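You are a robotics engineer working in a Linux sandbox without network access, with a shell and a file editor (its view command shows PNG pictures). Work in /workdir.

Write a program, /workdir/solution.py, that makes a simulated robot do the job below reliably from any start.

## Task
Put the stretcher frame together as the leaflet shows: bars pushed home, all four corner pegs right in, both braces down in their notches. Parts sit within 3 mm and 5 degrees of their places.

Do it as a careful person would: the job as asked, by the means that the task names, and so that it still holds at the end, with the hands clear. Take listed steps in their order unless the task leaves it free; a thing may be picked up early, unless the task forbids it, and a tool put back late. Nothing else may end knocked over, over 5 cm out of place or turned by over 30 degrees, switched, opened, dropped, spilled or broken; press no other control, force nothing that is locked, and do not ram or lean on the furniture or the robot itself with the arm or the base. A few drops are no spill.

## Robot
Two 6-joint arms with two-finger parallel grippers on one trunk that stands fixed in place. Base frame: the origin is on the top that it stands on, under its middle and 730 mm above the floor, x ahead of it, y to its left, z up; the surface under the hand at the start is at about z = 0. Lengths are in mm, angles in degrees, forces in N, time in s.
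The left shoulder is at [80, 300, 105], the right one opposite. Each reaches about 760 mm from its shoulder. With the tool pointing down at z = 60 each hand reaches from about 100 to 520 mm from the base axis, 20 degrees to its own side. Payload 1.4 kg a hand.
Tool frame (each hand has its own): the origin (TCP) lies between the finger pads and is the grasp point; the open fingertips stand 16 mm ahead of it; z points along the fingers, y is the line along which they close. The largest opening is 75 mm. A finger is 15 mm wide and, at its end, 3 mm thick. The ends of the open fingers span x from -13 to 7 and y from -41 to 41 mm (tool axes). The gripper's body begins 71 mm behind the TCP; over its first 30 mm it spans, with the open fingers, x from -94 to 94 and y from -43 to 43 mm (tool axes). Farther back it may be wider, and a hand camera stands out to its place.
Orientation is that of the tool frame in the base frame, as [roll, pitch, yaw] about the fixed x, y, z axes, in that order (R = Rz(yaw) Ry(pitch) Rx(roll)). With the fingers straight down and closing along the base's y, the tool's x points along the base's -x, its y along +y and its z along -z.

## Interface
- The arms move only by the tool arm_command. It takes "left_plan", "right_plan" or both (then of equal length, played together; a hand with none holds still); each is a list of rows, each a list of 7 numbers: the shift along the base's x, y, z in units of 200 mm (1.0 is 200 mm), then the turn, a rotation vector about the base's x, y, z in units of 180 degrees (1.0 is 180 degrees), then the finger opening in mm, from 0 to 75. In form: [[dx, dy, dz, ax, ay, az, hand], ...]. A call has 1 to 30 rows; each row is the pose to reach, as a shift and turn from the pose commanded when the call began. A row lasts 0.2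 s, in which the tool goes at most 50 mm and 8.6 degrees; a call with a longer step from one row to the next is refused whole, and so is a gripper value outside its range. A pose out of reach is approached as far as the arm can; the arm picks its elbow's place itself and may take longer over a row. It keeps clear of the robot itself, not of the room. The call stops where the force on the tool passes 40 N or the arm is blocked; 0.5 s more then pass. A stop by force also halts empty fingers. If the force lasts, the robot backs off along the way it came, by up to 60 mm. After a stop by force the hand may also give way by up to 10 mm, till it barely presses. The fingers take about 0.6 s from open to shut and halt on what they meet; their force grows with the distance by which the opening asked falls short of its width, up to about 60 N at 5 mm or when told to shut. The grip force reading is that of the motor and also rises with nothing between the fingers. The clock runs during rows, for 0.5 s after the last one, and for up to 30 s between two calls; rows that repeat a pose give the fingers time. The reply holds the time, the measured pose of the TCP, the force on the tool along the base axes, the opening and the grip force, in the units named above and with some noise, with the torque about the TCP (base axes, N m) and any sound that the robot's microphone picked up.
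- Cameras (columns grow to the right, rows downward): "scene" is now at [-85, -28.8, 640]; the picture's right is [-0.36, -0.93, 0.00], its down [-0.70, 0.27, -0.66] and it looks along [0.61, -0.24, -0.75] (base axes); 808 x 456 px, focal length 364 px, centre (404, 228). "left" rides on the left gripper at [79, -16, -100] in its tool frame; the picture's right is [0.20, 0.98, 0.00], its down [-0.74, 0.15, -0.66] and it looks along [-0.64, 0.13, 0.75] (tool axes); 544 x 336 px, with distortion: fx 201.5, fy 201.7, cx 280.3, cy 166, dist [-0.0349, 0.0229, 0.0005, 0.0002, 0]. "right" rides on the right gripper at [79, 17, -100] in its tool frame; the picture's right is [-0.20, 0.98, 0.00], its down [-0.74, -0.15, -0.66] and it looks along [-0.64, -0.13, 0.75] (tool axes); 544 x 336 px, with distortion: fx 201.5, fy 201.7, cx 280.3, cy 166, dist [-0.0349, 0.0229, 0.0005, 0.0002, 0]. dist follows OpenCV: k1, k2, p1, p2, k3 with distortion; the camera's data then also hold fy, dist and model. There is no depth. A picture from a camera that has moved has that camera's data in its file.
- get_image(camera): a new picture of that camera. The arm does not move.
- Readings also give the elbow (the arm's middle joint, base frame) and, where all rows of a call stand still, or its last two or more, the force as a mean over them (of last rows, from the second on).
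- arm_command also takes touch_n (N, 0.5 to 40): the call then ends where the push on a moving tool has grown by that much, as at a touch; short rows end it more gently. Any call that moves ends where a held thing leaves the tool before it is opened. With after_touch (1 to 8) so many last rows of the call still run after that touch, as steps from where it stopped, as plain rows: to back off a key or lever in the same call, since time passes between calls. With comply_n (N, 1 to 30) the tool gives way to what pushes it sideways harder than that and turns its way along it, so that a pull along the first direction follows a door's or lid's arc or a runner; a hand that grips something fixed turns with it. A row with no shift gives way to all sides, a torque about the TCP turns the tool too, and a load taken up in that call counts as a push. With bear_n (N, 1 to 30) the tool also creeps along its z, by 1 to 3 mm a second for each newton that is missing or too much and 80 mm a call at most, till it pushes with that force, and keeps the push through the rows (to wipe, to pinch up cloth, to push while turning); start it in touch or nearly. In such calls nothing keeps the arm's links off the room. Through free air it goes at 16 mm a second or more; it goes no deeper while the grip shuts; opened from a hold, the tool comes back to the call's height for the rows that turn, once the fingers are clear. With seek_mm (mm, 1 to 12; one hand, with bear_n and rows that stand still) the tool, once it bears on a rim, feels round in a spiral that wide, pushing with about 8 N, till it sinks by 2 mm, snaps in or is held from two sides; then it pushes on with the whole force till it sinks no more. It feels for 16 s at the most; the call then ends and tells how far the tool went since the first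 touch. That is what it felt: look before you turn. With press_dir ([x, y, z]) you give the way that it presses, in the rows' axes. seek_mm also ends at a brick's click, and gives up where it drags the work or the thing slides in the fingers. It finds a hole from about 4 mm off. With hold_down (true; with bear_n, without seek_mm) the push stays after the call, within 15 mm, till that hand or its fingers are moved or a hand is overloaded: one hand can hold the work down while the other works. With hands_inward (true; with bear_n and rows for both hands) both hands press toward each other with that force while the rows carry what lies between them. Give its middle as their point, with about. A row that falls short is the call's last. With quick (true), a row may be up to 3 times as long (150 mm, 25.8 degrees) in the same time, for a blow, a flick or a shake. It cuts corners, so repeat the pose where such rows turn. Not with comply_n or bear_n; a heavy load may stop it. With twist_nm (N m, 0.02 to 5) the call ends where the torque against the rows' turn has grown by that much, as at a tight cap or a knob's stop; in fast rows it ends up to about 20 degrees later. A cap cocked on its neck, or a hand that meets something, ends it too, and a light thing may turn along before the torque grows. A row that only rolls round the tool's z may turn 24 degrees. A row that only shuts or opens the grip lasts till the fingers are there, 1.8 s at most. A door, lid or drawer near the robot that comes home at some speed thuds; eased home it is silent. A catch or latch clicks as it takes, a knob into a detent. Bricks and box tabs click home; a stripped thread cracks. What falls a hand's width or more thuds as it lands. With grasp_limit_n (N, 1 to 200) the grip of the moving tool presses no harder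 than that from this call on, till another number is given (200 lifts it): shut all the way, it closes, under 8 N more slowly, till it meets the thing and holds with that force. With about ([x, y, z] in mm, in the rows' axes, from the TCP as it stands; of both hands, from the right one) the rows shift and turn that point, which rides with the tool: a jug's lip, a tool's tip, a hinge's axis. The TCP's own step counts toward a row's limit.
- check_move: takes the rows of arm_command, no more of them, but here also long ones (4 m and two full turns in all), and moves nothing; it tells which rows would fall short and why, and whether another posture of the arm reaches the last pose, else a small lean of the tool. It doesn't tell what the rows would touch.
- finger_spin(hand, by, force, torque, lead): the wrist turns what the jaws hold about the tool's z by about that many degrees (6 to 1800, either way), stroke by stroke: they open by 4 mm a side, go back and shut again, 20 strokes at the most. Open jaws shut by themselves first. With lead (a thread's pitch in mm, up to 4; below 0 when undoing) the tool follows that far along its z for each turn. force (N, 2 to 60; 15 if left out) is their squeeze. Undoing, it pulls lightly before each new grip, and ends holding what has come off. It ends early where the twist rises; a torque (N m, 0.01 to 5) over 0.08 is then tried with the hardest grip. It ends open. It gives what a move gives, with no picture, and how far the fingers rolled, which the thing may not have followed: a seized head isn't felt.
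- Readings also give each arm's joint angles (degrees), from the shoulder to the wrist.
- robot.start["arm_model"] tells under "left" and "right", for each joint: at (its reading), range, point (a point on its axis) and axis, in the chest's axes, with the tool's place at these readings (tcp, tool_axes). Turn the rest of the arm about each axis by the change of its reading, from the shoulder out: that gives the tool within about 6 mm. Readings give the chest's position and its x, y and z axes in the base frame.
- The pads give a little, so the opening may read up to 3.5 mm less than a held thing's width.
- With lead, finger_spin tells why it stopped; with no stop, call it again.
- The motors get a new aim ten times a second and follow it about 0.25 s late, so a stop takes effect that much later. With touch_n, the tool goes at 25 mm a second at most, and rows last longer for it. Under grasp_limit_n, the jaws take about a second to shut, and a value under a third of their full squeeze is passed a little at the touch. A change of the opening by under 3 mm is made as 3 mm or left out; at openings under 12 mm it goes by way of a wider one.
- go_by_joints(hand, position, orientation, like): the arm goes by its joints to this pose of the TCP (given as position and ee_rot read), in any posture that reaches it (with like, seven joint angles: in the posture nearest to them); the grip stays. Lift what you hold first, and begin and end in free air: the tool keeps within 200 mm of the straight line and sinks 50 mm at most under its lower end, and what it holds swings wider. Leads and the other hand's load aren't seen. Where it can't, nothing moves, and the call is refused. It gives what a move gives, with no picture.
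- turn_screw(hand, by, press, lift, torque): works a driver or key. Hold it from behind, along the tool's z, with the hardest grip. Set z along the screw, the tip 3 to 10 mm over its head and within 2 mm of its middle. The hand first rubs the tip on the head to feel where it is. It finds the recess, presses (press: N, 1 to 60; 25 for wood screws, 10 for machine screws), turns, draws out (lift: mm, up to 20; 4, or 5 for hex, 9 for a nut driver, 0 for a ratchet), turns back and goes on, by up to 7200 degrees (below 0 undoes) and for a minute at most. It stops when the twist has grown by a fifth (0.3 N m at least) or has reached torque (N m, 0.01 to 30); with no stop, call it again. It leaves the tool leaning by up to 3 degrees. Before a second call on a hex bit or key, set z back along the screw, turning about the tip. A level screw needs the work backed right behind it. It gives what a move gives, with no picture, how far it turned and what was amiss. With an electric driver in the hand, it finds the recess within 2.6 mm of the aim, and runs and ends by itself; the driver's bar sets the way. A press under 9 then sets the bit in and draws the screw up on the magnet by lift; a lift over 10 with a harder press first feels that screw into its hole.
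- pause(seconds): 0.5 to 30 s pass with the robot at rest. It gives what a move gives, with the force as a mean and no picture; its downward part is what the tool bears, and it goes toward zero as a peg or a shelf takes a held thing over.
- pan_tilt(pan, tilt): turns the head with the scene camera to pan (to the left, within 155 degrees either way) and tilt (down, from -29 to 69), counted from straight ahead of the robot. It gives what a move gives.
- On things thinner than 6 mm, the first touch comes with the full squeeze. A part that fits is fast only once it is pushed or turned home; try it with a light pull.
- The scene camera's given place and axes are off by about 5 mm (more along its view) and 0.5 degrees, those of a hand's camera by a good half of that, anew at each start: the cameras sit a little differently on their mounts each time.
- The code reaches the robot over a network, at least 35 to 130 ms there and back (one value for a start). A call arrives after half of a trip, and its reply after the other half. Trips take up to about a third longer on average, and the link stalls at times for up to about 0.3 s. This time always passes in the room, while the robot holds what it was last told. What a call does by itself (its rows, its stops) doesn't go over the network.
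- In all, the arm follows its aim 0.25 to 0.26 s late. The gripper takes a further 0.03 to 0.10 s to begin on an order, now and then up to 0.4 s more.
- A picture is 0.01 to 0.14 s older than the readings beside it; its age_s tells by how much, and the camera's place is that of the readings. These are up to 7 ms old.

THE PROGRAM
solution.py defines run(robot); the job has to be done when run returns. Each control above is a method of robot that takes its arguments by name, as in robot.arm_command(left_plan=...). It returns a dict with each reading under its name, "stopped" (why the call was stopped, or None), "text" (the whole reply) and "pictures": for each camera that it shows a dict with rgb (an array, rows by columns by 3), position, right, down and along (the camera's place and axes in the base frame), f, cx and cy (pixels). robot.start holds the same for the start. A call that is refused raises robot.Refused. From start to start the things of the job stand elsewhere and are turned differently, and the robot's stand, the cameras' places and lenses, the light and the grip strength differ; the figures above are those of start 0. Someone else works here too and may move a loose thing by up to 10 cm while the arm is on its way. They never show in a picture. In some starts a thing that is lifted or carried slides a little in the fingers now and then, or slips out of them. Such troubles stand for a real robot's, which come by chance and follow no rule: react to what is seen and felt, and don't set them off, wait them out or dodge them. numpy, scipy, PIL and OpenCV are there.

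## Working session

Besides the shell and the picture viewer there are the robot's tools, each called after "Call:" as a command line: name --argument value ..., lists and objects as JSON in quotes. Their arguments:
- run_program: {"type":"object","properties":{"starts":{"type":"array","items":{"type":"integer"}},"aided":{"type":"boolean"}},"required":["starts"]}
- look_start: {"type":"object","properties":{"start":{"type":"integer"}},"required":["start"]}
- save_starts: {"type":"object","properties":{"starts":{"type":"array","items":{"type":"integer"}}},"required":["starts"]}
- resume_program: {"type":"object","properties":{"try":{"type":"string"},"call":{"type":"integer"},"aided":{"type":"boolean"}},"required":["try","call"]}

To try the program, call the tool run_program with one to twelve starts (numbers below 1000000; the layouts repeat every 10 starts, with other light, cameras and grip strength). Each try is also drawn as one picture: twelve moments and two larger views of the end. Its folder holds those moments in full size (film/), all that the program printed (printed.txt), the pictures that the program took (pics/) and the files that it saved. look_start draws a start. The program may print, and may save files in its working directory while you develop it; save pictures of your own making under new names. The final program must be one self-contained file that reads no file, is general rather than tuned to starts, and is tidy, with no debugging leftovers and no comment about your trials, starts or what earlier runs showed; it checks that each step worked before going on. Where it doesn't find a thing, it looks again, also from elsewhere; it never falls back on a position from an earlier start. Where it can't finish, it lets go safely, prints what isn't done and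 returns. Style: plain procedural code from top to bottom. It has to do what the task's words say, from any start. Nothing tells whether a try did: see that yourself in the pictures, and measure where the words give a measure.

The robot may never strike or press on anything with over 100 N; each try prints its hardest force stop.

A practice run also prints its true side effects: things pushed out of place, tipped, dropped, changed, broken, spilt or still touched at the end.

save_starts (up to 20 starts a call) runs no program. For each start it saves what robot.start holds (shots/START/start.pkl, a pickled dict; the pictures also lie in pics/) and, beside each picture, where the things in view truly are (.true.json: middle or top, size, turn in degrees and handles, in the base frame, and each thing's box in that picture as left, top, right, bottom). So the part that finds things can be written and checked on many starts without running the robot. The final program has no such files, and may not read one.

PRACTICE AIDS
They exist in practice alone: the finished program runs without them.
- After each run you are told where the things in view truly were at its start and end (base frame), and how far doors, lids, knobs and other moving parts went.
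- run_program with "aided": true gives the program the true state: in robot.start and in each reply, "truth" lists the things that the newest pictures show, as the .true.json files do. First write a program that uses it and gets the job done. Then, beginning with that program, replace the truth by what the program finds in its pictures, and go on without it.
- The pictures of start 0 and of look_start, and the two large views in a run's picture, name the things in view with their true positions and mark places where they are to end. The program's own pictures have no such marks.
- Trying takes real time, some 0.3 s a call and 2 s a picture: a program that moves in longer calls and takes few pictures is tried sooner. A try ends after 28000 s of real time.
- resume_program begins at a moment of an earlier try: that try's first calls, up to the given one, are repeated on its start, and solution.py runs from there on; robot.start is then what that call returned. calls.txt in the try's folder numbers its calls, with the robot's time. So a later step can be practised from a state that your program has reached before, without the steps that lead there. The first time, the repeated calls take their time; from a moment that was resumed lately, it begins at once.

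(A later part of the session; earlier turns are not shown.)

```bash
cd /workdir; cat src/35_fingers.py src/40_arm.py src/45_search.py
```

```text
# ---------------------------------------------------------------- the fingers in their own camera's picture
# Points of a finger: x and z of the tool frame, y outward from its pad.

FINGER = np.array([(6.6, 24.6, -52), (7.2, 7.3, -11.7), (6.6, 2.8, 15.7), (6.6, .1, 15.7), (-5.5, -.35, 14.3), (-59.2, 2.8, -45)])
FINGER_ROOT = np.array([(7, 26, -52), (7, 24, -71), (7, 2, -71), (-59, 2, -71), (-59, 24, -71)])
GRIPPER_BODY = np.array([(x, y, z) for x, z in ((6, -63), (6, -110), (-60, -66), (-60, -110)) for y in (-45, 45)], float)


def finger_points(points, side, opening):
    return (points + (0, opening / 2, 0)) * (1, side, 1)


def hide_gripper(view, mount, opening, margin=5):
    """Marks the pixels that the gripper covers."""
    blocks = [finger_points(p, side, opening) for side in (-1, 1) for p in (FINGER[1:], np.vstack([FINGER[:2], FINGER[-1:], FINGER_ROOT]))]
    for block in blocks + [GRIPPER_BODY]:
        corners = project(view, place_of(inverse(mount), block))
        cv2.fillConvexPoly(view.hidden, cv2.convexHull(np.round(corners * 8).astype(np.int32)), 1, shift=3)
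    view.hidden = cv2.dilate(view.hidden, np.ones((margin, margin)))


def finger_samples(view, opening):
    """Points of the fingers' outline, where the picture should go from dark to light."""
    back, rows, inner = inverse(view.camera), [], []
    for side in (-1, 1):
        corners = finger_points(FINGER, side, opening)
        pad_shows = side * view.camera[1, 3] < opening / 2 - 3
        for i in (0, 1, 2, 3, 4) if pad_shows else (0, 1, 2):
            rows.append(segment(corners[i], corners[i + 1], .5))
            inner.append(np.tile(finger_points(np.array([0, 3, -10.]), side, opening), (len(rows[-1]), 1)))
    rows, inner = np.vstack(rows), np.vstack(inner)
    points = place_of(back, rows[:, :3])
    keep, pixels, normals = thin_out(view, points, rows[:, 3:6] @ back[:3, :3].T, rows[:, 6], 2)
    normals *= np.sign(((pixels - pixels_of(view, inner[keep])) * normals).sum(1, keepdims=True))
    keep, pixels, normals = (a[pixels[:, 1] < view.centre[1] + 75] for a in (keep, pixels, normals))
    return SimpleNamespace(points=points[keep], pixels=pixels, normals=normals, probe=np.tile([1.2, 0, 0], (len(keep), 1)))


def fit_mount(picture, mount, opening):
    """Where the camera truly sits on the gripper, by the fingers' outline in its picture."""
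    view, moved = make_view(picture, mount), np.zeros(6)
    prior = np.linalg.inv(spread_of(3, 3, 3, .35, .35, .35))
    for reach, widths in ((16, (10, 7, 5, 3, 2)), (5, (2, 1.5, 1)), (3, (1, .7, .7))):
        samples = finger_samples(view, opening)
        offsets, match = edge_candidates(view, samples, reach, 2)
        motion = -pixel_motion(view, samples, view.camera[:3, 3])
        step, _ = settle(motion, offsets, match, 1, prior, -prior @ moved, np.zeros(6), widths, .7)
        view.camera = nudged(view.camera, step)
        moved += step
    return view.camera


# ---------------------------------------------------------------- the arms
# "Read" poses are those of the motors; "true" poses are those that the hand's camera shows.

JOINTS = [0, 1, 3, 4, 5, 6]
BACKLASH = np.array([.15, 0, 0, 0, .14, .05])  # degrees either way, of the joints that gravity doesn't preload
FLEX = .04  # how far a link gives, as a share of its motor's lag
DOWN = np.diag([-1., 1, -1])


class Trouble(Exception):
    """A step went wrong."""


def read_pose(reply, hand):
    return pose(reply[hand + "_position"], Rotation.from_euler("xyz", reply[hand + "_ee_rot"], degrees=True).as_matrix())


def new_arm(robot, hand):
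    start = robot.start
    model, chest = start["arm_model"][hand], np.round(start["chest position"]) * Z
    pick = lambda key: np.array(model[key], float)[JOINTS]
    arm = SimpleNamespace(robot=robot, hand=hand, zero=pick("at"), limits=pick("range"), points=pick("point") + chest, axes=unit(pick("axis")),
                          tool=pose(model["tcp"] + chest, Rotation.from_matrix(np.transpose(model["tool_axes"])).as_matrix()),
                          lag=np.outer((1, -1), (.45, .95, .95, .8, .75, .8)), way=np.zeros(6), taken_up=np.zeros(6), sightings=[], learned=None,
                          load=None, grip=75., mount=inverse(read_pose(start, hand)) @ camera_pose(start["pictures"][hand]))
    arm.aim = arm.motors = np.array(start[hand + "_joint angles"])[JOINTS]
    take_reading(arm, start)
    return arm


def links(arm, q):
    """The tool's pose at these joint angles, and each joint's place and axis."""
    R, t, points, axes = np.eye(3), np.zeros(3), np.zeros((6, 3)), np.zeros((6, 3))
    for i in range(6):
        points[i], axes[i] = R @ arm.points[i] + t, R @ arm.axes[i]
        R = R @ turn(arm.axes[i], q[i] - arm.zero[i])
        t = points[i] - R @ arm.points[i]
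    return pose(t, R) @ arm.tool, points, axes


def forward(arm, q):
    """The tool's pose at these joint angles, and its motion (mm, degrees) per degree of each joint."""
    T, points, axes = links(arm, q)
    return T, np.vstack([np.radians(np.cross(axes, T[:3, 3] - points)).T, axes.T])


def joints_for(arm, goal, q=None):
    """The joint angles for a read pose, or None if it is beyond the arm's length."""
    if q is None:
        bearing = np.degrees(np.arctan2(*(goal[:2, 3] - arm.points[0, :2])[::-1])) * arm.axes[0, 2]
        q = np.array([bearing, 25, 85, 60, 90, 0])
        q[5] = yaw_of(inverse(forward(arm, q)[0]) @ goal) * np.sign(arm.axes[5] @ arm.tool[:3, 2])
    scale = np.array([1, 1, 1, 4, 4, 4])
    for _ in range(25):
        T, J = forward(arm, q)
        miss, J = gap(goal, T) * scale, J * scale[:, None]
        if norm(miss) < .01:
            return q
        step = np.linalg.solve(J.T @ J + .001 * np.eye(6), J.T @ miss)
        q = q + step * min(1, 20 / np.abs(step).max())
    return None


def leeway(arm, q):
    """Degrees left to the nearest joint stop or to a stretched elbow."""
    return -1 if q is None else min((q - arm.limits[:, 0]).min(), (arm.limits[:, 1] - q).min(), q[2] - 22)


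def take_reading(arm, reply):
    """Takes the joints' angles from a reply: the motors', less what backlash and flex have swallowed."""
    angles = np.array(reply[arm.hand + "_joint angles"])[JOINTS]
    motors = joints_for(arm, read_pose(reply, arm.hand), angles)
    motors = angles if motors is None else motors
    arm.taken_up, arm.motors = np.clip(arm.taken_up + motors - arm.motors, -BACKLASH, BACKLASH), motors
    arm.q = motors - arm.taken_up - FLEX * np.clip(arm.aim - motors, -4, 4)
    arm.read = forward(arm, arm.q)[0]
    arm.opening, arm.force = reply[arm.hand + "_opening"], np.array(reply[arm.hand + "_ft_force"])


# The difference between true and read poses is learned from the pictures, as a Gaussian process over postures and time.

def error_terms(arm, q):
    T, J = forward(arm, q)
    base = np.eye(6)
    base[:3, 3:] = np.radians(np.cross(np.eye(3), T[:3, 3] - arm.points[0])).T
    return np.c_[J * 1.5, base * (6, 6, 3, 1, 1, 1), np.kron(np.eye(2), T[:3, :3]) * (1, 1, 1, .4, .4, .4)], J


def error_covariance(a, b):
    """a, b: (joint angles, count of the sighting, fixed terms, Jacobians), each an array over sightings."""
    apart = (((a[0][:, None] - b[0][None]) * (1, 1, 1, 1, 1, .4)) ** 2).sum(2)
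    drift = .5 ** 2 * np.exp(-apart / 5000) + .14 ** 2 * np.exp(-np.sqrt(apart) / 20 - np.abs(a[1][:, None] - b[1][None]) / 2)
    rows = lambda terms: terms.reshape(6 * len(terms), -1)
    return rows(a[2]) @ rows(b[2]).T + np.kron(drift, np.ones((6, 6))) * (rows(a[3]) @ rows(b[3]).T)


def learn_error(arm, true, spread):
    count = arm.sightings[-1][1] + 1 if arm.sightings else 0
    arm.sightings = arm.sightings[-69:] + [(arm.q, count, *error_terms(arm, arm.q), gap(true, arm.read), spread)]
    columns = [np.array(c) for c in zip(*arm.sightings)]
    covariance = error_covariance(columns, columns)
    for i, noise in enumerate(columns[5]):
        covariance[6 * i:6 * i + 6, 6 * i:6 * i + 6] += noise + spread_of(.1, .1, .1, .04, .04, .04)
    arm.learned = columns, np.linalg.solve(covariance, columns[4].ravel()), covariance


def error_at(arm, q):
    if arm.learned is None:
        return np.zeros(6)
    columns, weights, _ = arm.learned
    here = [np.array([c]) for c in (q, columns[1][-1], *error_terms(arm, q))]
    return error_covariance(here, columns) @ weights


def error_spread(arm):
    """How unsure the tool's true pose is before the next sighting."""
    here = [np.array([c]) for c in (arm.q, arm.sightings[-1][1] + 1 if arm.sightings else 0, *error_terms(arm, arm.q))]
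    spread = error_covariance(here, here)
    if arm.learned is not None:
        link = error_covariance(here, arm.learned[0])
        spread = spread - link @ np.linalg.solve(arm.learned[2], link.T)
    return spread


def true_pose(arm):
    return nudged(arm.read, error_at(arm, arm.q))


def joints_for_true(arm, goal, q=None):
    for _ in range(2):
        rough = joints_for(arm, goal, q) if q is None else q
        q = None if rough is None else joints_for(arm, nudged(goal, -error_at(arm, rough)), rough)
        if q is None:
            return None
    return q


def send(arm, aims, rest=3):
    """Plays these joint aims, one a row, and holds the last for `rest` rows more."""
    rows, last = [], arm.aim
    for aim in aims:
        aim = np.clip(aim, arm.limits[:, 0] + .3, arm.limits[:, 1] - .3)
        step = gap(forward(arm, aim)[0], forward(arm, last)[0])
        count = int(max(norm(step[:3]) / 42, norm(step[3:]) / 7.5)) + 1
        rows += list(np.linspace(last, aim, count + 1)[1:])
        last = aim
    rows += [last] * rest
    for first in range(0, len(rows), 30):
        origin = forward(arm, arm.aim)[0]
        plan = [[*(gap(forward(arm, q)[0], origin) / (200, 200, 200, 180, 180, 180)).tolist(), arm.grip] for q in rows[first:first + 30]]
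        reply = arm.robot.arm_command(**{arm.hand + "_plan": plan})
        arm.aim = rows[first:first + 30][-1]
        take_reading(arm, reply)
        stopped = reply["stopped"] or ("out of reach" in reply["text"] and "the pose is out of reach")
        if arm.load and arm.grip == 0 and arm.opening < 4:
            arm.load.pose = true_pose(arm) @ arm.in_hand
            arm.load.held, arm.load.lost, arm.load = False, True, None
            stopped = "what it held has slipped out"
        if stopped:
            arm.aim = arm.motors
            raise Trouble(f"the {arm.hand} arm stopped: {stopped}")


def friction(q):
    """The shoulder's friction grows with the weight that it bears."""
    return np.array([1, 1 + np.sin(np.radians(q[1])), 1, 1, 1, 1])


def lag_for(arm, way, q):
    return np.where(way == 0, arm.aim - arm.q, friction(q) * np.where(way > 0, arm.lag[0], arm.lag[1]))


def learn_lag(arm, way, miss):
    """Corrects the lag of the joints that have gone a way and ended so far short."""
    for j in np.flatnonzero((way != 0) & (np.abs(miss) < 1.5)):
        lag = arm.lag[int(way[j] < 0), j] + .25 * miss[j] / friction(arm.q)[j]
        arm.lag[int(way[j] < 0), j] = way[j] * np.clip(way[j] * lag, .25, 1.5)


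def follow(arm, path, free=True, rest=4):
    """Takes the joints along the path, aiming ahead of each by as much as its friction holds it back."""
    aims, turning_point, begin = [], arm.q.copy(), arm.q.copy()
    way = np.zeros(6)
    for q in path:
        goes = np.abs(q - turning_point) > np.where((q - turning_point) * way > 0, 0, .06)
        way = np.where(goes, np.sign(q - turning_point), way)
        turning_point = np.where(goes, q, turning_point)
        aims.append(turning_point + lag_for(arm, way, q))
    last_leg = path[-1] - (path[-6] if len(path) > 5 else begin)
    send(arm, aims, rest)
    arm.way = np.where(way != 0, way, arm.way)
    if free:
        learn_lag(arm, way * (last_leg * way > .5), path[-1] - arm.q)


def trim(arm, q, slack, point=(0, 0, 0), rounds=5):
    """Works the joints through their friction till a point of the tool is within `slack` (3 mm, 3 degrees) of where the angles q put it."""
    goal = forward(arm, q)[0] @ pose(point)
    for _ in range(rounds):
        miss = gap(goal, arm.read @ pose(point)) / slack
        if max(norm(miss[:3]), norm(miss[3:])) < 1 or np.abs(arm.aim - arm.q).max() > 3:
            return
        J = forward(arm, arm.q)[1]
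        J[:3] += np.radians(np.cross(J[3:].T, arm.read[:3, :3] @ point)).T
        J /= np.array(slack)[:, None]
        best, step = np.inf, None
        for chosen in range(1, 64):
            used = (chosen >> np.arange(6)) & 1
            trial = np.linalg.solve((J * used).T @ (J * used) + .05 * np.eye(6), (J * used).T @ miss)
            unsure = np.array([.08, .11, .13, .08, .06, .08]) * friction(arm.q) * used * np.where(trial * arm.way > 0, 1, 1.6)
            cost = ((miss - J @ trial) ** 2).sum() + ((J * unsure) ** 2).sum()
            if cost < best:
                best, step = cost, trial
        way = np.sign(step) * (np.abs(step) > .01)
        onward = arm.aim + step + np.abs(way) * (way * BACKLASH - arm.taken_up)
        turns, wanted = way * (way * arm.way <= 0), arm.q + step
        aim = np.where(turns == 0, onward, wanted + .85 * lag_for(arm, way, arm.q))
        arm.way = np.where(way != 0, way, arm.way)
        send(arm, [(arm.aim + aim) / 2, aim], 3)
        learn_lag(arm, turns * ((arm.q - wanted) * turns > .2), wanted - arm.q)


def straight_path(arm, q, end, pace):
    """Joint angles that take the tool straight from those given to a read pose, `pace` mm a row; None if the arm can't."""
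    begin, least = forward(arm, q)[0], min(leeway(arm, q), 0)
    step, path = gap(end, begin), []
    for share in np.linspace(0, 1, int(max(norm(step[:3]), 4 * norm(step[3:])) / pace) + 2)[1:]:
        q = joints_for(arm, nudged(begin, share * step), q)
        if q is None or leeway(arm, q) < least - .5:
            return None
        path.append(q)
    return path


def glide(arm, goal, pace=8, free=True):
    """Takes the tool to a true pose, in a straight line if it can."""
    end = joints_for_true(arm, goal)
    if leeway(arm, end) < 0:
        raise Trouble(f"the arm can't reach {goal[:3, 3].round()}")
    path = straight_path(arm, arm.q, forward(arm, end)[0], pace)
    if path is None:
        path = list(np.linspace(arm.q, end, int(6 * np.abs(end - arm.q).max() / pace) + 2)[1:])
    follow(arm, path, free)


def set_grip(arm, opening):
    if opening != arm.grip:
        arm.grip = float(opening)
        send(arm, [], 5)


def take_up_aim(arm):
    """Brings the arm's commanded pose, which no reading tells, to a known one just above where the tool is."""
    for rise in (6, 2, 0):
        T = lifted(arm.read, rise)
        q = joints_for(arm, T, arm.q)
        if leeway(arm, q) > 0:
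            angles = Rotation.from_matrix(T[:3, :3]).as_euler("xyz", degrees=True)
            reply = arm.robot.go_by_joints(hand=arm.hand, position=T[:3, 3].tolist(), orientation=angles.tolist())
            arm.aim = q
            take_reading(arm, reply)
            return


# ---------------------------------------------------------------- searching pictures for the board and the parts

def scene_view(robot, arms):
    """A new picture of the head's camera, with the pixels that the arms cover marked."""
    picture = robot.get_image(camera="scene")["pictures"]["scene"]
    view = make_view(picture, camera_pose(picture))
    for arm in arms:
        tool, points, _ = links(arm, arm.q)
        chain = np.vstack([points[0] * (1, 1, 0), points[1:], place_of(tool, [(-30, 0, -85), (70, 0, -115), (-10, 0, -70), (0, 0, -15)])])
        if arm.load and arm.load.kind != "peg":
            chain = np.vstack([chain, place_of(tool @ arm.in_hand, [(-120, 0, 0), (120, 0, 0)])])
        for centre in place_of(inverse(view.camera), np.linspace(chain[:-1], chain[1:], 12).reshape(-1, 3)):
            if centre[2] > 60:
                cv2.circle(view.hidden, project(view, centre[None])[0].astype(int).tolist(), int(56 * view.f[0] * norm(centre) / centre[2] ** 2), 1, -1)
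    return view


def ground_grid(origin, half_x, half_y, cell):
    """Points of the plane z = 0 of a pose, as rows by columns by 3."""
    x, y = np.meshgrid(np.arange(-half_x, half_x + 1, cell), np.arange(-half_y, half_y + 1, cell))
    return place_of(origin, np.dstack([x, y, 0 * x]))


def tones_at(view, points):
    """The colours that the picture shows at a grid of points; not a number where they are out of sight."""
    local = place_of(inverse(view.camera), points.reshape(-1, 3))
    pixels = project(view, local)
    tone = cv2.remap(view.tone, pixels.reshape(*points.shape[:2], 2).astype(np.float32), None, cv2.INTER_LINEAR)
    tone[~(in_sight(view, pixels) & (local[:, 2] > 30)).reshape(points.shape[:2])] = np.nan
    return tone


def covers(part, points, margin=0):
    """Which points lie over or under the part."""
    local = np.abs(place_of(inverse(part.pose), points))
    length, width = SIZES[part.kind][:2]
    return (local[..., 0] < length / 2 + margin) & (local[..., 1] < width / 2 + margin)


def floor_under(parts, points):
    """The height of what lies under each point."""
    sky = points.mean(0) + 1e5 * Z
    return sky[2] + cast(parts, sky, points - sky)[0] * (points[:, 2] - sky[2])


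def at_rest(kind, where, others):
    """The pose of a part that is let down at this place, on the board or on what lies there."""
    length, width, height = SIZES[kind]
    level = flat_pose(*where[:2, 3], 0, yaw_of(where))
    points = ground_grid(np.eye(4), length / 2, width / 2, 4).reshape(-1, 3)
    floor = np.maximum(floor_under(others, place_of(level, points)), BOARD_TOP)
    slopes = ground_grid(np.eye(4), 14, 14, 1).reshape(-1, 3) * (.015, .03, 0)
    heights = (floor - slopes @ points.T).max(1)
    slope = slopes[heights.argmin()]
    return lifted(level, heights.min() + height / 2) @ pose(rotation=turn(np.cross(slope, Z), np.degrees(1))) @ pose(-height / 2 * Z)


def best_rectangle(evidence, grid, length, width, weights):
    """The score and flat pose of the best rectangle; `weights` tells what the evidence within each margin about it counts."""
    cell = norm(grid[0, 1] - grid[0, 0])
    middle = (np.array(evidence.shape[::-1]) - 1) / 2
    side = int(2 * norm(middle)) + 1
    size = lambda margin: tuple(2 * round((mm / 2 + margin) / cell) for mm in (length, width))
    total = lambda image, margin: cv2.boxFilter(image, -1, size(margin), normalize=False, borderType=cv2.BORDER_CONSTANT)
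    best = (-np.inf, None, 0)
    for angle in np.arange(0, 180, 1.5):
        warp = cv2.getRotationMatrix2D(tuple(middle), angle, 1)
        warp[:, 2] += side / 2 - middle
        turned = cv2.warpAffine(evidence.astype(np.float32), warp, (side, side))
        _, score, _, at = cv2.minMaxLoc(sum(weight * total(turned, margin) for margin, weight in weights.items()))
        if score > best[0]:
            best = (score, cv2.invertAffineTransform(warp) @ (at[0] - .5, at[1] - .5, 1), angle)
    score, (column, row), angle = best
    across, down = grid[0, 1] - grid[0, 0], grid[1, 0] - grid[0, 0]
    return score * cell ** 2, flat_pose(*(grid[0, 0] + column * across + row * down), angle + np.degrees(np.arctan2(across[1], across[0])))


def find_board(view):
    """The grey board on the wooden table, or None."""
    grid = ground_grid(pose((400, 0, BOARD_TOP)), 360, 960, 6)
    warmth = tones_at(view, grid)[..., 1]
    if np.isfinite(warmth).mean() < .1:
        return None
    evidence = np.nan_to_num(np.clip((np.nanpercentile(warmth[:, :70], 75) - .33 - warmth) / .12, -1, 1))
    _, where = best_rectangle(evidence, grid, *SIZES["board"][:2], {-24: -1, 0: 2, 24: -1})
    board = Part("board", flat_pose(*where[:2, 3], 0, wrap(yaw_of(where) - 90, 180) + 90), lying(12, 1.5))
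    fit(view, [board], spread_of(.01, .01, 4, .3, .3, .01), view.camera[:3, 3])
    return board if board.seen > 60 and board.share > .5 else None


def evidence_of(kind, views, board, grid):
    """For each point of the grid: up to 1 where a part of this kind shows over it, down to -1 where none does."""
    total, on_board = np.zeros(grid.shape[:2]), covers(board, grid, -4)
    for view in views:
        low, high = (tones_at(view, grid + z * Z) for z in (2, SIZES[kind][2] - 1))
        ground = low[on_board & np.isfinite(low[..., 0])]
        if len(ground) < 500:
            continue
        grey = np.median(ground[ground[:, 1] < np.percentile(ground[:, 1], 70)], axis=0)
        channel, step = (2, .14) if kind == "holder" else (1, .2)
        total += np.nan_to_num(np.clip((np.minimum(low, high)[..., channel] - grey[channel] - step) / step * 1.7, -1, 1))
    return np.clip(total, -1, 1) * (on_board | (kind == "holder"))


def search(views, known, kinds):
    """Rough poses of parts of these kinds, as (kind, pose), apart from the parts that are known: the board and what lies on it."""
    board = known[0]
    grid = ground_grid(lifted(board.pose, BOARD_TOP), 480, 210, 3)
    evidence = {kind: evidence_of(kind, views, board, grid) for kind in kinds}
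    free, kinds, found = np.ones(grid.shape[:2]), list(kinds), []
    for part in known[1:]:
        free[covers(part, grid, 3) & (part.kind != "peg")] = 0
    best = {kind: (np.inf, None) for kind in kinds}
    while kinds:
        fresh = set()
        while (kind := max(kinds, key=lambda k: best[k][0])) not in fresh:
            best[kind] = best_rectangle(evidence[kind] * free, grid, *SIZES[kind][:2], {0: 1.5, 6: -.5})
            fresh.add(kind)
        inside = covers(Part(kind, best[kind][1], None), grid)
        if (evidence[kind] * free)[inside].mean() > .25:
            found.append((kind, best[kind][1]))
        free[cv2.dilate(inside.astype(np.uint8), np.ones((3, 3))) > 0] = 0
        kinds.remove(kind)
    return found


def dark_spots(views, known, last):
    """The likeliest places for the head of a fallen peg, not far from its last place."""
    heads = ground_grid(known[0].pose, 480, 220, 3)
    heads[..., 2] = floor_under(known, heads.reshape(-1, 3)).reshape(heads.shape[:2]) + HEAD_RADIUS
    votes = np.zeros(heads.shape[:2])
    for view in views:
        tone, eye = tones_at(view, heads), view.camera[:3, 3]
        depth, behind = (a.reshape(*votes.shape, -1) for a in cast(known, eye, heads.reshape(-1, 3) - eye))
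        bare = np.isfinite(tone[..., 0]) & (behind == GREY).all(2)
        if bare.sum() > 500:
            tone = tone - np.median(tone[bare], axis=0)
            dark = ((tone[..., 0] < -.45) & (tone[..., 2] < -.1)).astype(np.uint8)
            stripes = sum(cv2.morphologyEx(cv2.dilate(dark, np.ones((3, 3))), cv2.MORPH_OPEN, np.ones(line)) for line in ((1, 19), (19, 1)))
            plain = np.isfinite(tone[..., 0]) & (depth[..., 0] > 1) & (behind[..., 0] > -.3) & (stripes == 0)
            votes += plain * (1.5 * dark - .5)
    votes = cv2.blur(votes, (3, 3)) - np.linalg.norm(heads - last, axis=2) / 300
    peaks = (votes > 0) & (votes == cv2.dilate(votes, np.ones((15, 15))))
    return heads[peaks][np.argsort(-votes[peaks])[:3]]
```

```bash
cd /workdir; cat src/50_look.py src/60_hand.py
```

```text
# ---------------------------------------------------------------- keeping track of the parts

def spread_about(frame, spread, part):
    """A spread that is given in a frame's axes and about its origin, in the base's axes and about the part's origin."""
    change = np.kron(np.eye(2), frame[:3, :3])
    change[:3, 3:] = np.radians(np.cross(frame[:3, :3].T, part.pose[:3, 3] - frame[:3, 3])).T
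    return change @ spread @ change.T


def leaning(part):
    """How unsure the height and lean are of a part that lies on others."""
    return spread_about(part.pose, spread_of(0, 0, 3, 3, 1.5, 0), part) * (part.pose[2, 3] > BOARD_TOP + 1)


def unsettle(parts, mm, degrees):
    for part in parts:
        part.spread = part.spread + lying(mm, degrees)


def lay_flat(part, height=BOARD_TOP):
    part.pose, part.spread = flat_pose(*part.pose[:2, 3], height, yaw_of(part.pose)), lying(1.5, .7)


def expect_parts(work, tool):
    """Sets where each part should be by now, and how unsure that is."""
    arm = work.arm
    for part in work.parts[1:]:
        if part.held:
            part.pose, part.spread = tool @ arm.in_hand, spread_about(tool, arm.play, part)
        elif part.seat:
            part.pose, part.spread, part.lost = part.seat[0].pose @ part.seat[1], spread_of(1, 1, .1, .3, .3, .01), part.seat[0].lost
        else:
            unsettle([part], .15, .06)


def hand_view(arm, picture, tool):
    view = make_view(picture, tool @ arm.mount)
    hide_gripper(view, arm.mount, arm.opening)
    return view


def room_to_move(part, tool):
    """How a part may have moved unnoticed: in the fingers, up or down in its hole, or over the board."""
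    if part.held:
        return spread_about(tool, spread_of(2.5, .3, 2.5, .5, 8, .5) if part.kind == "peg" else spread_of(5, .3, 4, .5, 5, .5), part)
    return spread_of(0, 0, 6, 2, 2, 0) if part.seat else lying(7, 15 if part.kind == "peg" else 3) + leaning(part)


def look(work, *needed):
    """Fits the parts to a new picture of the hand's camera, and so learns where the hand truly is.

    Parts that don't match are first given more room to have moved, and then left out."""
    arm = work.arm
    picture, tool = arm.robot.get_image(camera=arm.hand)["pictures"][arm.hand], true_pose(arm)
    expect_parts(work, tool)
    parts = [part for part in work.parts if not part.lost]
    before = [(part, part.pose, part.spread) for part in parts]
    doubt, seen, astray = 2 * error_spread(arm) + spread_of(2, 2, 1.5, .6, .6, .6), tool, []
    for attempt in range(4):
        for part, where, spread in before:
            part.pose, part.spread = seen @ arm.in_hand if part.held else where, spread
        for part in astray:
            if attempt == 2:
                part.spread = part.spread + room_to_move(part, seen)
            if attempt == 3:
                part.lost = not part.held and (part in needed or part.seen > 60 and part.share < .45 - .15 * min(part.false_alarms, 2))
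        view = hand_view(arm, picture, seen)
        spread = fit(view, [part for part in parts if not part.lost], doubt, seen[:3, 3], ignored=astray if attempt == 3 else ())
        seen = view.camera @ inverse(arm.mount)
        DEBUG(work, view, parts, gap(seen, tool), picture)
        enough = lambda part: .8 if part in astray and attempt == 2 and part.kind == "peg" else .6 - .15 * min(part.false_alarms, 3)
        astray = [part for part in parts[1:] if part.seen > 15 and part.share < enough(part) and (not part.seat or part in needed)]
        if not astray:
            break
    if sum(part.seen * part.share for part in parts if not part.held and not part.lost) < 40:
        raise Trouble("the hand's camera shows too little of what should be there")
    learn_error(arm, seen, spread)
    if arm.load:
        arm.in_hand = inverse(seen) @ arm.load.pose
    for part in needed:
        if part.lost:
            if part.seat and not part.seat[0].lost:
                part.seat = None
            raise Trouble(f"the {part.kind} isn't where it was")


def post(work, bearing, reach=330, height=135):
    """The tool pointing down, high over the board, at this bearing from the arm's foot."""
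    R = turn(Z, bearing)
    return pose(work.arm.points[0] * (1, 1, 0) + R @ (reach, 0, height), R @ DOWN)


def survey(work, attempt):
    """Pictures of the head's camera with the arm to one side and then to the other, so that one shows what the other hides.

    Later attempts turn the head, put the arm elsewhere and use the hand's camera too. Gives them with the parts whose places are known."""
    arm, views = work.arm, []
    if attempt:
        x, y, _ = work.board.pose[:3, 3]
        arm.robot.pan_tilt(pan=float(np.degrees(np.arctan2(y, x + 85)) + 12 * (-1) ** attempt), tilt=50.)
    for bearing in sorted([(-42, 42), (-42, 0, 42), (-55, -15, 30), (-30, 15, 55)][attempt % 4], reverse=bool(arm.q[0] > 0)):
        glide(arm, post(work, bearing), 30)
        views.append(scene_view(arm.robot, work.arms))
        if arm.learned and not arm.load:
            views.append(hand_view(arm, arm.robot.get_image(camera=arm.hand)["pictures"][arm.hand], true_pose(arm)))
    known = [part for part in work.parts if not part.lost and not part.held]
    for view in views:
        fit(view, [replace(part) for part in known], spread_of(5, 5, 6, .5, .5, .5), view.camera[:3, 3])
    return views, known


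def tally(views, known, parts, wide=False):
    """Fits the parts to each of the views; gives for each by how many its matched edge points pass 60 in 100."""
    scores = np.zeros(len(parts))
    for view in views:
        fit(view, [replace(part) for part in known] + parts, spread_of(.5, .5, .5, .05, .05, .05), view.camera[:3, 3], wide)
        scores += [part.seen * (part.share - .6) for part in parts]
        for part in parts:
            part.spread = part.spread + lying(1.5, .5) + leaning(part) / 3
    return scores


def find_parts(work, kinds, attempt):
    """Searches the board for parts of these kinds; gives those that were found."""
    views, known = survey(work, attempt)
    found = [Part(kind, where, lying(4, 1.5)) for kind, where in search(views, known, kinds)]
    return [replace(part, spread=lying(2.5, .8)) for part, score in zip(found, tally(views, known, found)) if score > 3]


def ways_to_lie(kind, where, known):
    """A part at this place: flat on the board, and, near other parts, also on them or leaning against them."""
    flat = Part(kind, flat_pose(*where[:2, 3], BOARD_TOP, yaw_of(where)), lying(8, 3))
    if kind == "holder" or not any(overlap(flat, other, 25) for other in known[1:]):
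        return [flat]
    rest = at_rest(kind, where, known)
    poses = [rest] + [lifted(flat.pose, rest[2, 3] - BOARD_TOP + 4) @ pose(rotation=turn(X, roll)) for roll in (-15, 15)]
    return [flat] + [Part(kind, T, spread_about(T, spread_of(12, 12, 5, 8, 2, 5), flat)) for T in poses]


def find_lost(work):
    """Searches for the parts that weren't where they should be, about their last places and all over the board."""
    lost = lambda: [part for part in work.parts if part.lost and part.kind != "peg"]
    for attempt in range(1, 5):
        if not lost():
            return
        rise(work)
        views, known = survey(work, attempt)
        sightings = search(views, known, [part.kind for part in lost()])
        for kind, last in [(part.kind, part.pose) for part in lost()]:
            guesses = [guess for where in [last] + [T for k, T in sightings if k == kind] for guess in ways_to_lie(kind, where, known)]
            for guess in guesses:
                tally(views, known, [guess], True)
            scores = [tally(views, known, [guess])[0] for guess in guesses]
            if max(scores) > 10:
                found = guesses[np.argmax(scores)]
                if found.pose[2, 3] < BOARD_TOP + 2.5:
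                    lay_flat(found)
                part = min((part for part in lost() if part.kind == kind), key=lambda part: norm(part.pose[:3, 3] - found.pose[:3, 3]))
                part.false_alarms += norm(off_from(found, part.pose)[:3, 3]) < 3
                DEBUG_NOTE("found", NAME(work, part), xyy(part.pose), "->", xyy(found.pose), found.pose[2, 3].round(1), np.array(scores))
                part.pose, part.spread, part.lost = found.pose, lying(2.5, .8) + leaning(found), False
                known.append(part)
    if lost():
        raise Trouble(f"the {lost()[0].kind} is nowhere to be seen")


# ---------------------------------------------------------------- taking, setting down and pushing

ROUGH, FINE = (1.5, 1.5, 1.2, 1, 1, 1), (.7, .7, .7, .5, .5, .3)
CLEAR = BOARD_TOP + 48  # what is this high passes over everything
GRASP_ROOM, FINGER_ROOM = 11, 8  # how far each finger stands off a part that it is to take, and off one that it has let go
NEAREST = 185  # nearer to the arm's foot, the hand would meet the robot
HALF_TURN = pose(rotation=turn(Z, 180))
ELBOW_BENDS = (48, 36, 0)  # the straighter the elbow, the less finely the arm moves


def grasp_pose(along, tilt, tips):
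    """The tool on a part, its camera toward the part's -x, leaning by `tilt`, with the fingertips `tips` over the part's underside."""
    R = turn(Y, -tilt) @ DOWN
    tip = FINGER[3:5] @ R.T
    return pose((along - tip[:, 0].mean(), 0, tips - tip[:, 2].min()), R)


def bearing_of(arm, place):
    return np.degrees(np.arctan2(*(place - arm.points[0])[1::-1]))


def reach_to(arm, *poses, bend=0):
    """The least leeway that the joints have in these true poses, with the elbow bent by so much at least."""
    least = np.inf
    for T in poses:
        q = joints_for_true(arm, T)
        least = min(least, leeway(arm, q) if q is None or q[2] > bend else -1)
        if least < 0:
            break
    return least


def can_carry(arm, pick, place, lift, bend):
    """Whether the tool reaches both poses and can cross from one to the other, `lift` higher, in a straight line."""
    over = lifted(pick, lift), lifted(place, lift)
    if reach_to(arm, pick, place, bend=bend) < 1.5 or reach_to(arm, *over) < 1.5:
        return False
    return straight_path(arm, joints_for_true(arm, over[0]), forward(arm, joints_for_true(arm, over[1]))[0], 60) is not None


def high_over(arm, tool):
    """The tool's pose lifted till it and its load pass over everything, or as far as the arm can."""
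    points = place_of(tool, FINGER[3:5])
    if arm.load:
        points = np.vstack([points, place_of(tool @ arm.in_hand, SHAPES[arm.load.kind].edges[:, :3])])
    lifts = np.linspace(max(CLEAR - points[:, 2].min(), 0), 0, 17)
    return lifted(tool, next((mm for mm in lifts if reach_to(arm, lifted(tool, mm)) > 1), 0))


def rise(work):
    here = true_pose(work.arm)
    high = high_over(work.arm, here)
    if high[2, 3] > here[2, 3] + 4:
        glide(work.arm, high, 4 if work.arm.load else 8)


def travel(work, goal, opening=None):
    """Rises, crosses over everything and stops over the goal."""
    rise(work)
    if opening is not None:
        work.arm.grip = float(opening)
    glide(work.arm, high_over(work.arm, goal), 25)


def look_from(work, place):
    """Brings the open hand to where its camera shows this place between the fingers."""
    arm = work.arm
    for tilt in range(0, 46, 5):
        tool = flat_pose(*place, bearing_of(arm, place)) @ grasp_pose(-25, tilt, 45)
        if reach_to(arm, tool) > 3:
            break
    rise(work)
    arm.grip = 75.
    glide(arm, tool, 25)


def servo(work, aim, needed, slack, point=(0, 0, 0)):
    """Brings the tool to the pose that `aim` gives for the parts as last seen; looks and corrects till it is within the slack."""
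    arm = work.arm
    for _ in range(4):
        if norm(gap(aim(), true_pose(arm))[:3]) > 3:
            glide(arm, aim(), 6)
        q = joints_for_true(arm, aim(), arm.q)
        if q is not None:
            trim(arm, q, slack, point)
        look(work, *needed)
        miss = gap(aim() @ pose(point), true_pose(arm) @ pose(point)) / slack
        if max(norm(miss[:3]), norm(miss[3:])) < 1.3:
            return
    if norm(miss[:3] * slack[:3]) > 4:
        raise Trouble("the hand doesn't get to where it should")


def approach(work, aim, needed, opening, over, slack):
    """Brings the hand down to the pose that `aim` gives, with a stop `over` mm above it; the needed parts are watched on the way."""
    travel(work, aim(), opening)
    look(work, *needed)
    servo(work, lambda: lifted(aim(), over), needed, ROUGH)
    glide(work.arm, lifted(aim(), over / 2), 5)
    look(work, *needed)
    servo(work, aim, needed, slack)


def width_of(part, grasp):
    return np.ptp(place_of(inverse(grasp), SHAPES[part.kind].edges[:, :3])[:, 1])


def pick_up(work, part, grasp):
    arm, width, height = work.arm, width_of(part, grasp), SIZES[part.kind][2]
    needed = [part.seat[0], part] if part.seat else [part]
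    approach(work, lambda: part.pose @ grasp, needed, width + 2 * GRASP_ROOM, height + 3, FINE if part.kind == "peg" else ROUGH)
    in_hand = inverse(true_pose(arm)) @ part.pose
    in_hand[1, 3] = inverse(grasp)[1, 3]  # the fingers centre what they shut on
    set_grip(arm, 0)
    if abs(arm.opening + 1.5 - width) > 4:
        grasped = arm.opening
        set_grip(arm, width + 2 * GRASP_ROOM)
        part.lost = True
        raise Trouble(f"the fingers shut to {grasped} mm, not on the {part.kind}")
    arm.load, part.held, part.seat, arm.in_hand = part, True, None, in_hand
    arm.play = spread_of(.3, .5, .3, .5, 1, .1) if part.kind == "peg" else spread_of(.4, .6, .1, .03, .3, .5)
    look(work)


def sink(work, mm):
    """Lowers the hand slowly and straight from where it is."""
    glide(work.arm, lifted(true_pose(work.arm), -mm), 1.5, False)


def ease(arm, poses):
    """Takes the tool through these true poses, one a row, in touch with the work."""
    path = [arm.q]
    for T in poses:
        path.append(joints_for_true(arm, T, path[-1]))
        if path[-1] is None:
            raise Trouble("the arm is at the end of its reach")
    follow(arm, path[1:], False)


def wriggle(arm, goal, pivot, twist, rows=24):
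    """Takes the tool slowly to a true pose, twisting about the upright through a point of it."""
    begin, poses = true_pose(arm), []
    for k in range(1, rows + 1):
        centre, fade = nudged(begin, gap(goal, begin) * min(1, 1.4 * k / rows)), min(1, k / 2, (rows - k) / 3)
        poses.append(nudged(centre, np.r_[0, 0, 0, fade * twist * np.sin(k * np.pi / 6) * Z], place_of(centre, pivot)))
    ease(arm, poses)


def work_in(arm, goal, pivot, twist):
    """Twists what the hand holds down into its seat, in strokes so short that it never presses hard; gives how high it stays."""
    above, stalls = lambda: true_pose(arm)[2, 3] - goal[2, 3], 0
    while stalls < 2 and (before := above()) > .3:
        wriggle(arm, lifted(goal, max(before - 5, -1.5) - 5 * stalls * (before < 7)), pivot, twist)
        stalls = 0 if before - above() > .8 else stalls + 1
        DEBUG_STROKE(above(), arm.force)
    return above()


def let_go(work):
    """Stops pressing and opens the fingers off what they hold, which is taken to stand where it is."""
    arm, part = work.arm, work.arm.load
    send(arm, [arm.motors], 1)
    part.pose, arm.way = true_pose(arm) @ arm.in_hand, np.zeros(6)
    arm.load, part.held = None, False
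    set_grip(arm, round(arm.opening + 1.5) + 2 * FINGER_ROOM)


def overlap(part, other, margin=0):
    """Whether the parts come within the margin of each other, seen from above."""
    length, width, _ = SIZES[other.kind]
    return covers(part, ground_grid(other.pose, length / 2 - 1, width / 2 - 1, 5), margin).any()


def others_than(work, part):
    return [other for other in work.parts[1:] if other is not part and not other.lost]


def fingers_fit(work, part, start, grasp):
    """Whether the open fingers find room for this grasp on the part at `start`."""
    outline = np.linspace(FINGER[1:-1], FINGER[2:], 9).reshape(-1, 3)
    points = place_of(start @ grasp, np.vstack([finger_points(outline, side, width_of(part, grasp) + 2 * GRASP_ROOM + 4) for side in (-1, 1)]))
    return (floor_under(others_than(work, part), points) < points[:, 2]).all()


def plan_carry(work, part, start, goal, best, lift):
    """A grasp on the part at `start`, the nearer to `best` along it the better, and the way round in which it can then go to the goal; or None."""
    arm = work.arm
    if part.held:
        ways = [way for way in (np.eye(4), HALF_TURN) if reach_to(arm, goal @ way @ inverse(arm.in_hand)) > 0]
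        return (None, max(ways, key=lambda way: (goal @ way)[:3, 0] @ start[:3, 0])) if ways else None
    end = min(SIZES[part.kind][0] / 2 - 35, 115) - 15 * (part.kind == "short bar")
    alongs = [s * a for a in np.linspace(26, end, 5) for s in (-1, 1)] + [best]
    options = sorted((abs(along - best) + 1.5 * abs(tilt) + 40 * rank, along, tilt, bend)
                     for along in alongs for tilt in range(-20, 41, 10) for rank, bend in enumerate(ELBOW_BENDS))
    for _, along, tilt, bend in options:
        for flip in (np.eye(4), HALF_TURN):
            grasp = flip @ grasp_pose(along, tilt, 2.5 if "brace" in part.kind else 4)
            for way in (flip, flip @ HALF_TURN) if fingers_fit(work, part, start, grasp) else ():
                if can_carry(arm, start @ grasp, goal @ way @ grasp, lift, bend):
                    return grasp, way
    return None


def draw_along(work, part, stroke):
    """Draws a part over the board with the fingertips on its middle; they slip, so it follows only part of the way."""
    arm, top = work.arm, floor_under([part], part.pose[None, :3, 3])[0] - part.pose[2, 3]
    touches = [flip @ grasp_pose(0, tilt, top) for tilt in range(0, 41, 10) for flip in (np.eye(4), HALF_TURN)]
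    touch = next((T for T in touches if reach_to(arm, lifted(part.pose @ T, 15), part.pose @ T, pose(stroke) @ part.pose @ T) > 2), None)
    if touch is None:
        raise Trouble(f"the {part.kind} is out of reach")
    approach(work, lambda: lifted(part.pose @ touch, 2), [part], SIZES[part.kind][1] - 14, 12, ROUGH)
    sink(work, 9)
    glide(arm, pose(stroke) @ lifted(part.pose @ touch, -7), 2, False)
    part.pose = pose(stroke / 2) @ part.pose
    lay_flat(part)
    unsettle([part], 6, 2)
    rise(work)
    look(work, part)


def way_out(work, part, fits):
    """The shortest shift that takes a part clear of the others to a pose that `fits`, with as much room again beyond it."""
    for shift in sorted(ground_grid(flat_pose(0, 0, 0, yaw_of(part.pose)), 45, 30, 15).reshape(-1, 3), key=norm)[1:]:
        poses = [pose(share * shift) @ part.pose for share in (1, 2)]
        if not any(overlap(replace(part, pose=T), other) for T in poses for other in others_than(work, part)) and fits(poses[0]):
            return shift
    raise Trouble(f"the hand can't get at the {part.kind}")


def take(work, part, goal, best, lift):
    """Takes the part, unless it is in the hand; gives the way round in which it is to go to the goal."""
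    plan_from = lambda start: plan_carry(work, part, start, goal, best, lift)
    for strokes in range(5):
        if plan := plan_from(part.pose):
            if not part.held:
                pick_up(work, part, plan[0])
            return plan[1]
        if not part.held and strokes < 4:
            draw_along(work, part, 2 * way_out(work, part, plan_from))
    raise Trouble(f"the hand can't take the {part.kind} to its place")


def bring(work, aim, needed):
    """Lifts the part in the hand and carries it over the pose that `aim` gives."""
    rise(work)
    look(work)
    travel(work, aim(0))
    look(work, *needed)


def lower(work, goal, needed):
    """Brings the part in the hand down to the pose that `goal` gives, and lets go of it."""
    arm, part = work.arm, work.arm.load
    aim = lambda mm: lifted(goal(), mm) @ inverse(arm.in_hand)
    bring(work, aim, needed)
    servo(work, lambda: aim(24), needed, ROUGH)
    servo(work, lambda: aim(3), needed, FINE, arm.in_hand[:3, 3])
    sink(work, part.pose[2, 3] - goal()[2, 3] + .5)
    let_go(work)


def push_pose(tilt, tips, face):
    """The tool with the fingers' fronts against the plane x = 0, of a face this high, to push toward -x."""
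    tool = grasp_pose(0, tilt, tips)
    front = place_of(tool, np.linspace(FINGER[2], FINGER[1], 60))
    return pose((-front[front[:, 2] <= face, 0].min(), 0, 0)) @ tool


def push(work, part, contact, distance, opening=70, tips=4, room=5):
    """Slides a part by so far with the fingers' fronts; `contact` gives the pose on its face whose -x is the way to go."""
    arm = work.arm
    for tilt in range(0, 41, 5):
        tool = push_pose(tilt, tips, BAR_TOP)
        aim = lambda mm: contact() @ pose((-mm, 0, 0)) @ tool
        if reach_to(arm, lifted(aim(-room), BAR_TOP + 12 - tips), aim(-room), aim(distance)) > 1.5:
            break
    else:
        raise Trouble(f"the hand can't get behind the {part.kind}")
    approach(work, lambda: aim(-room), [part], opening, BAR_TOP + 3 - tips, (.8, .8, 1, .7, .7, .2))
    end, back, way = aim(distance), aim(distance - room), -contact()[:3, 0]
    glide(arm, end, 2.5, False)
    glide(arm, back, 3, False)
    part.pose = pose(max(distance - 2, 0) * way) @ part.pose
    rise(work)
```

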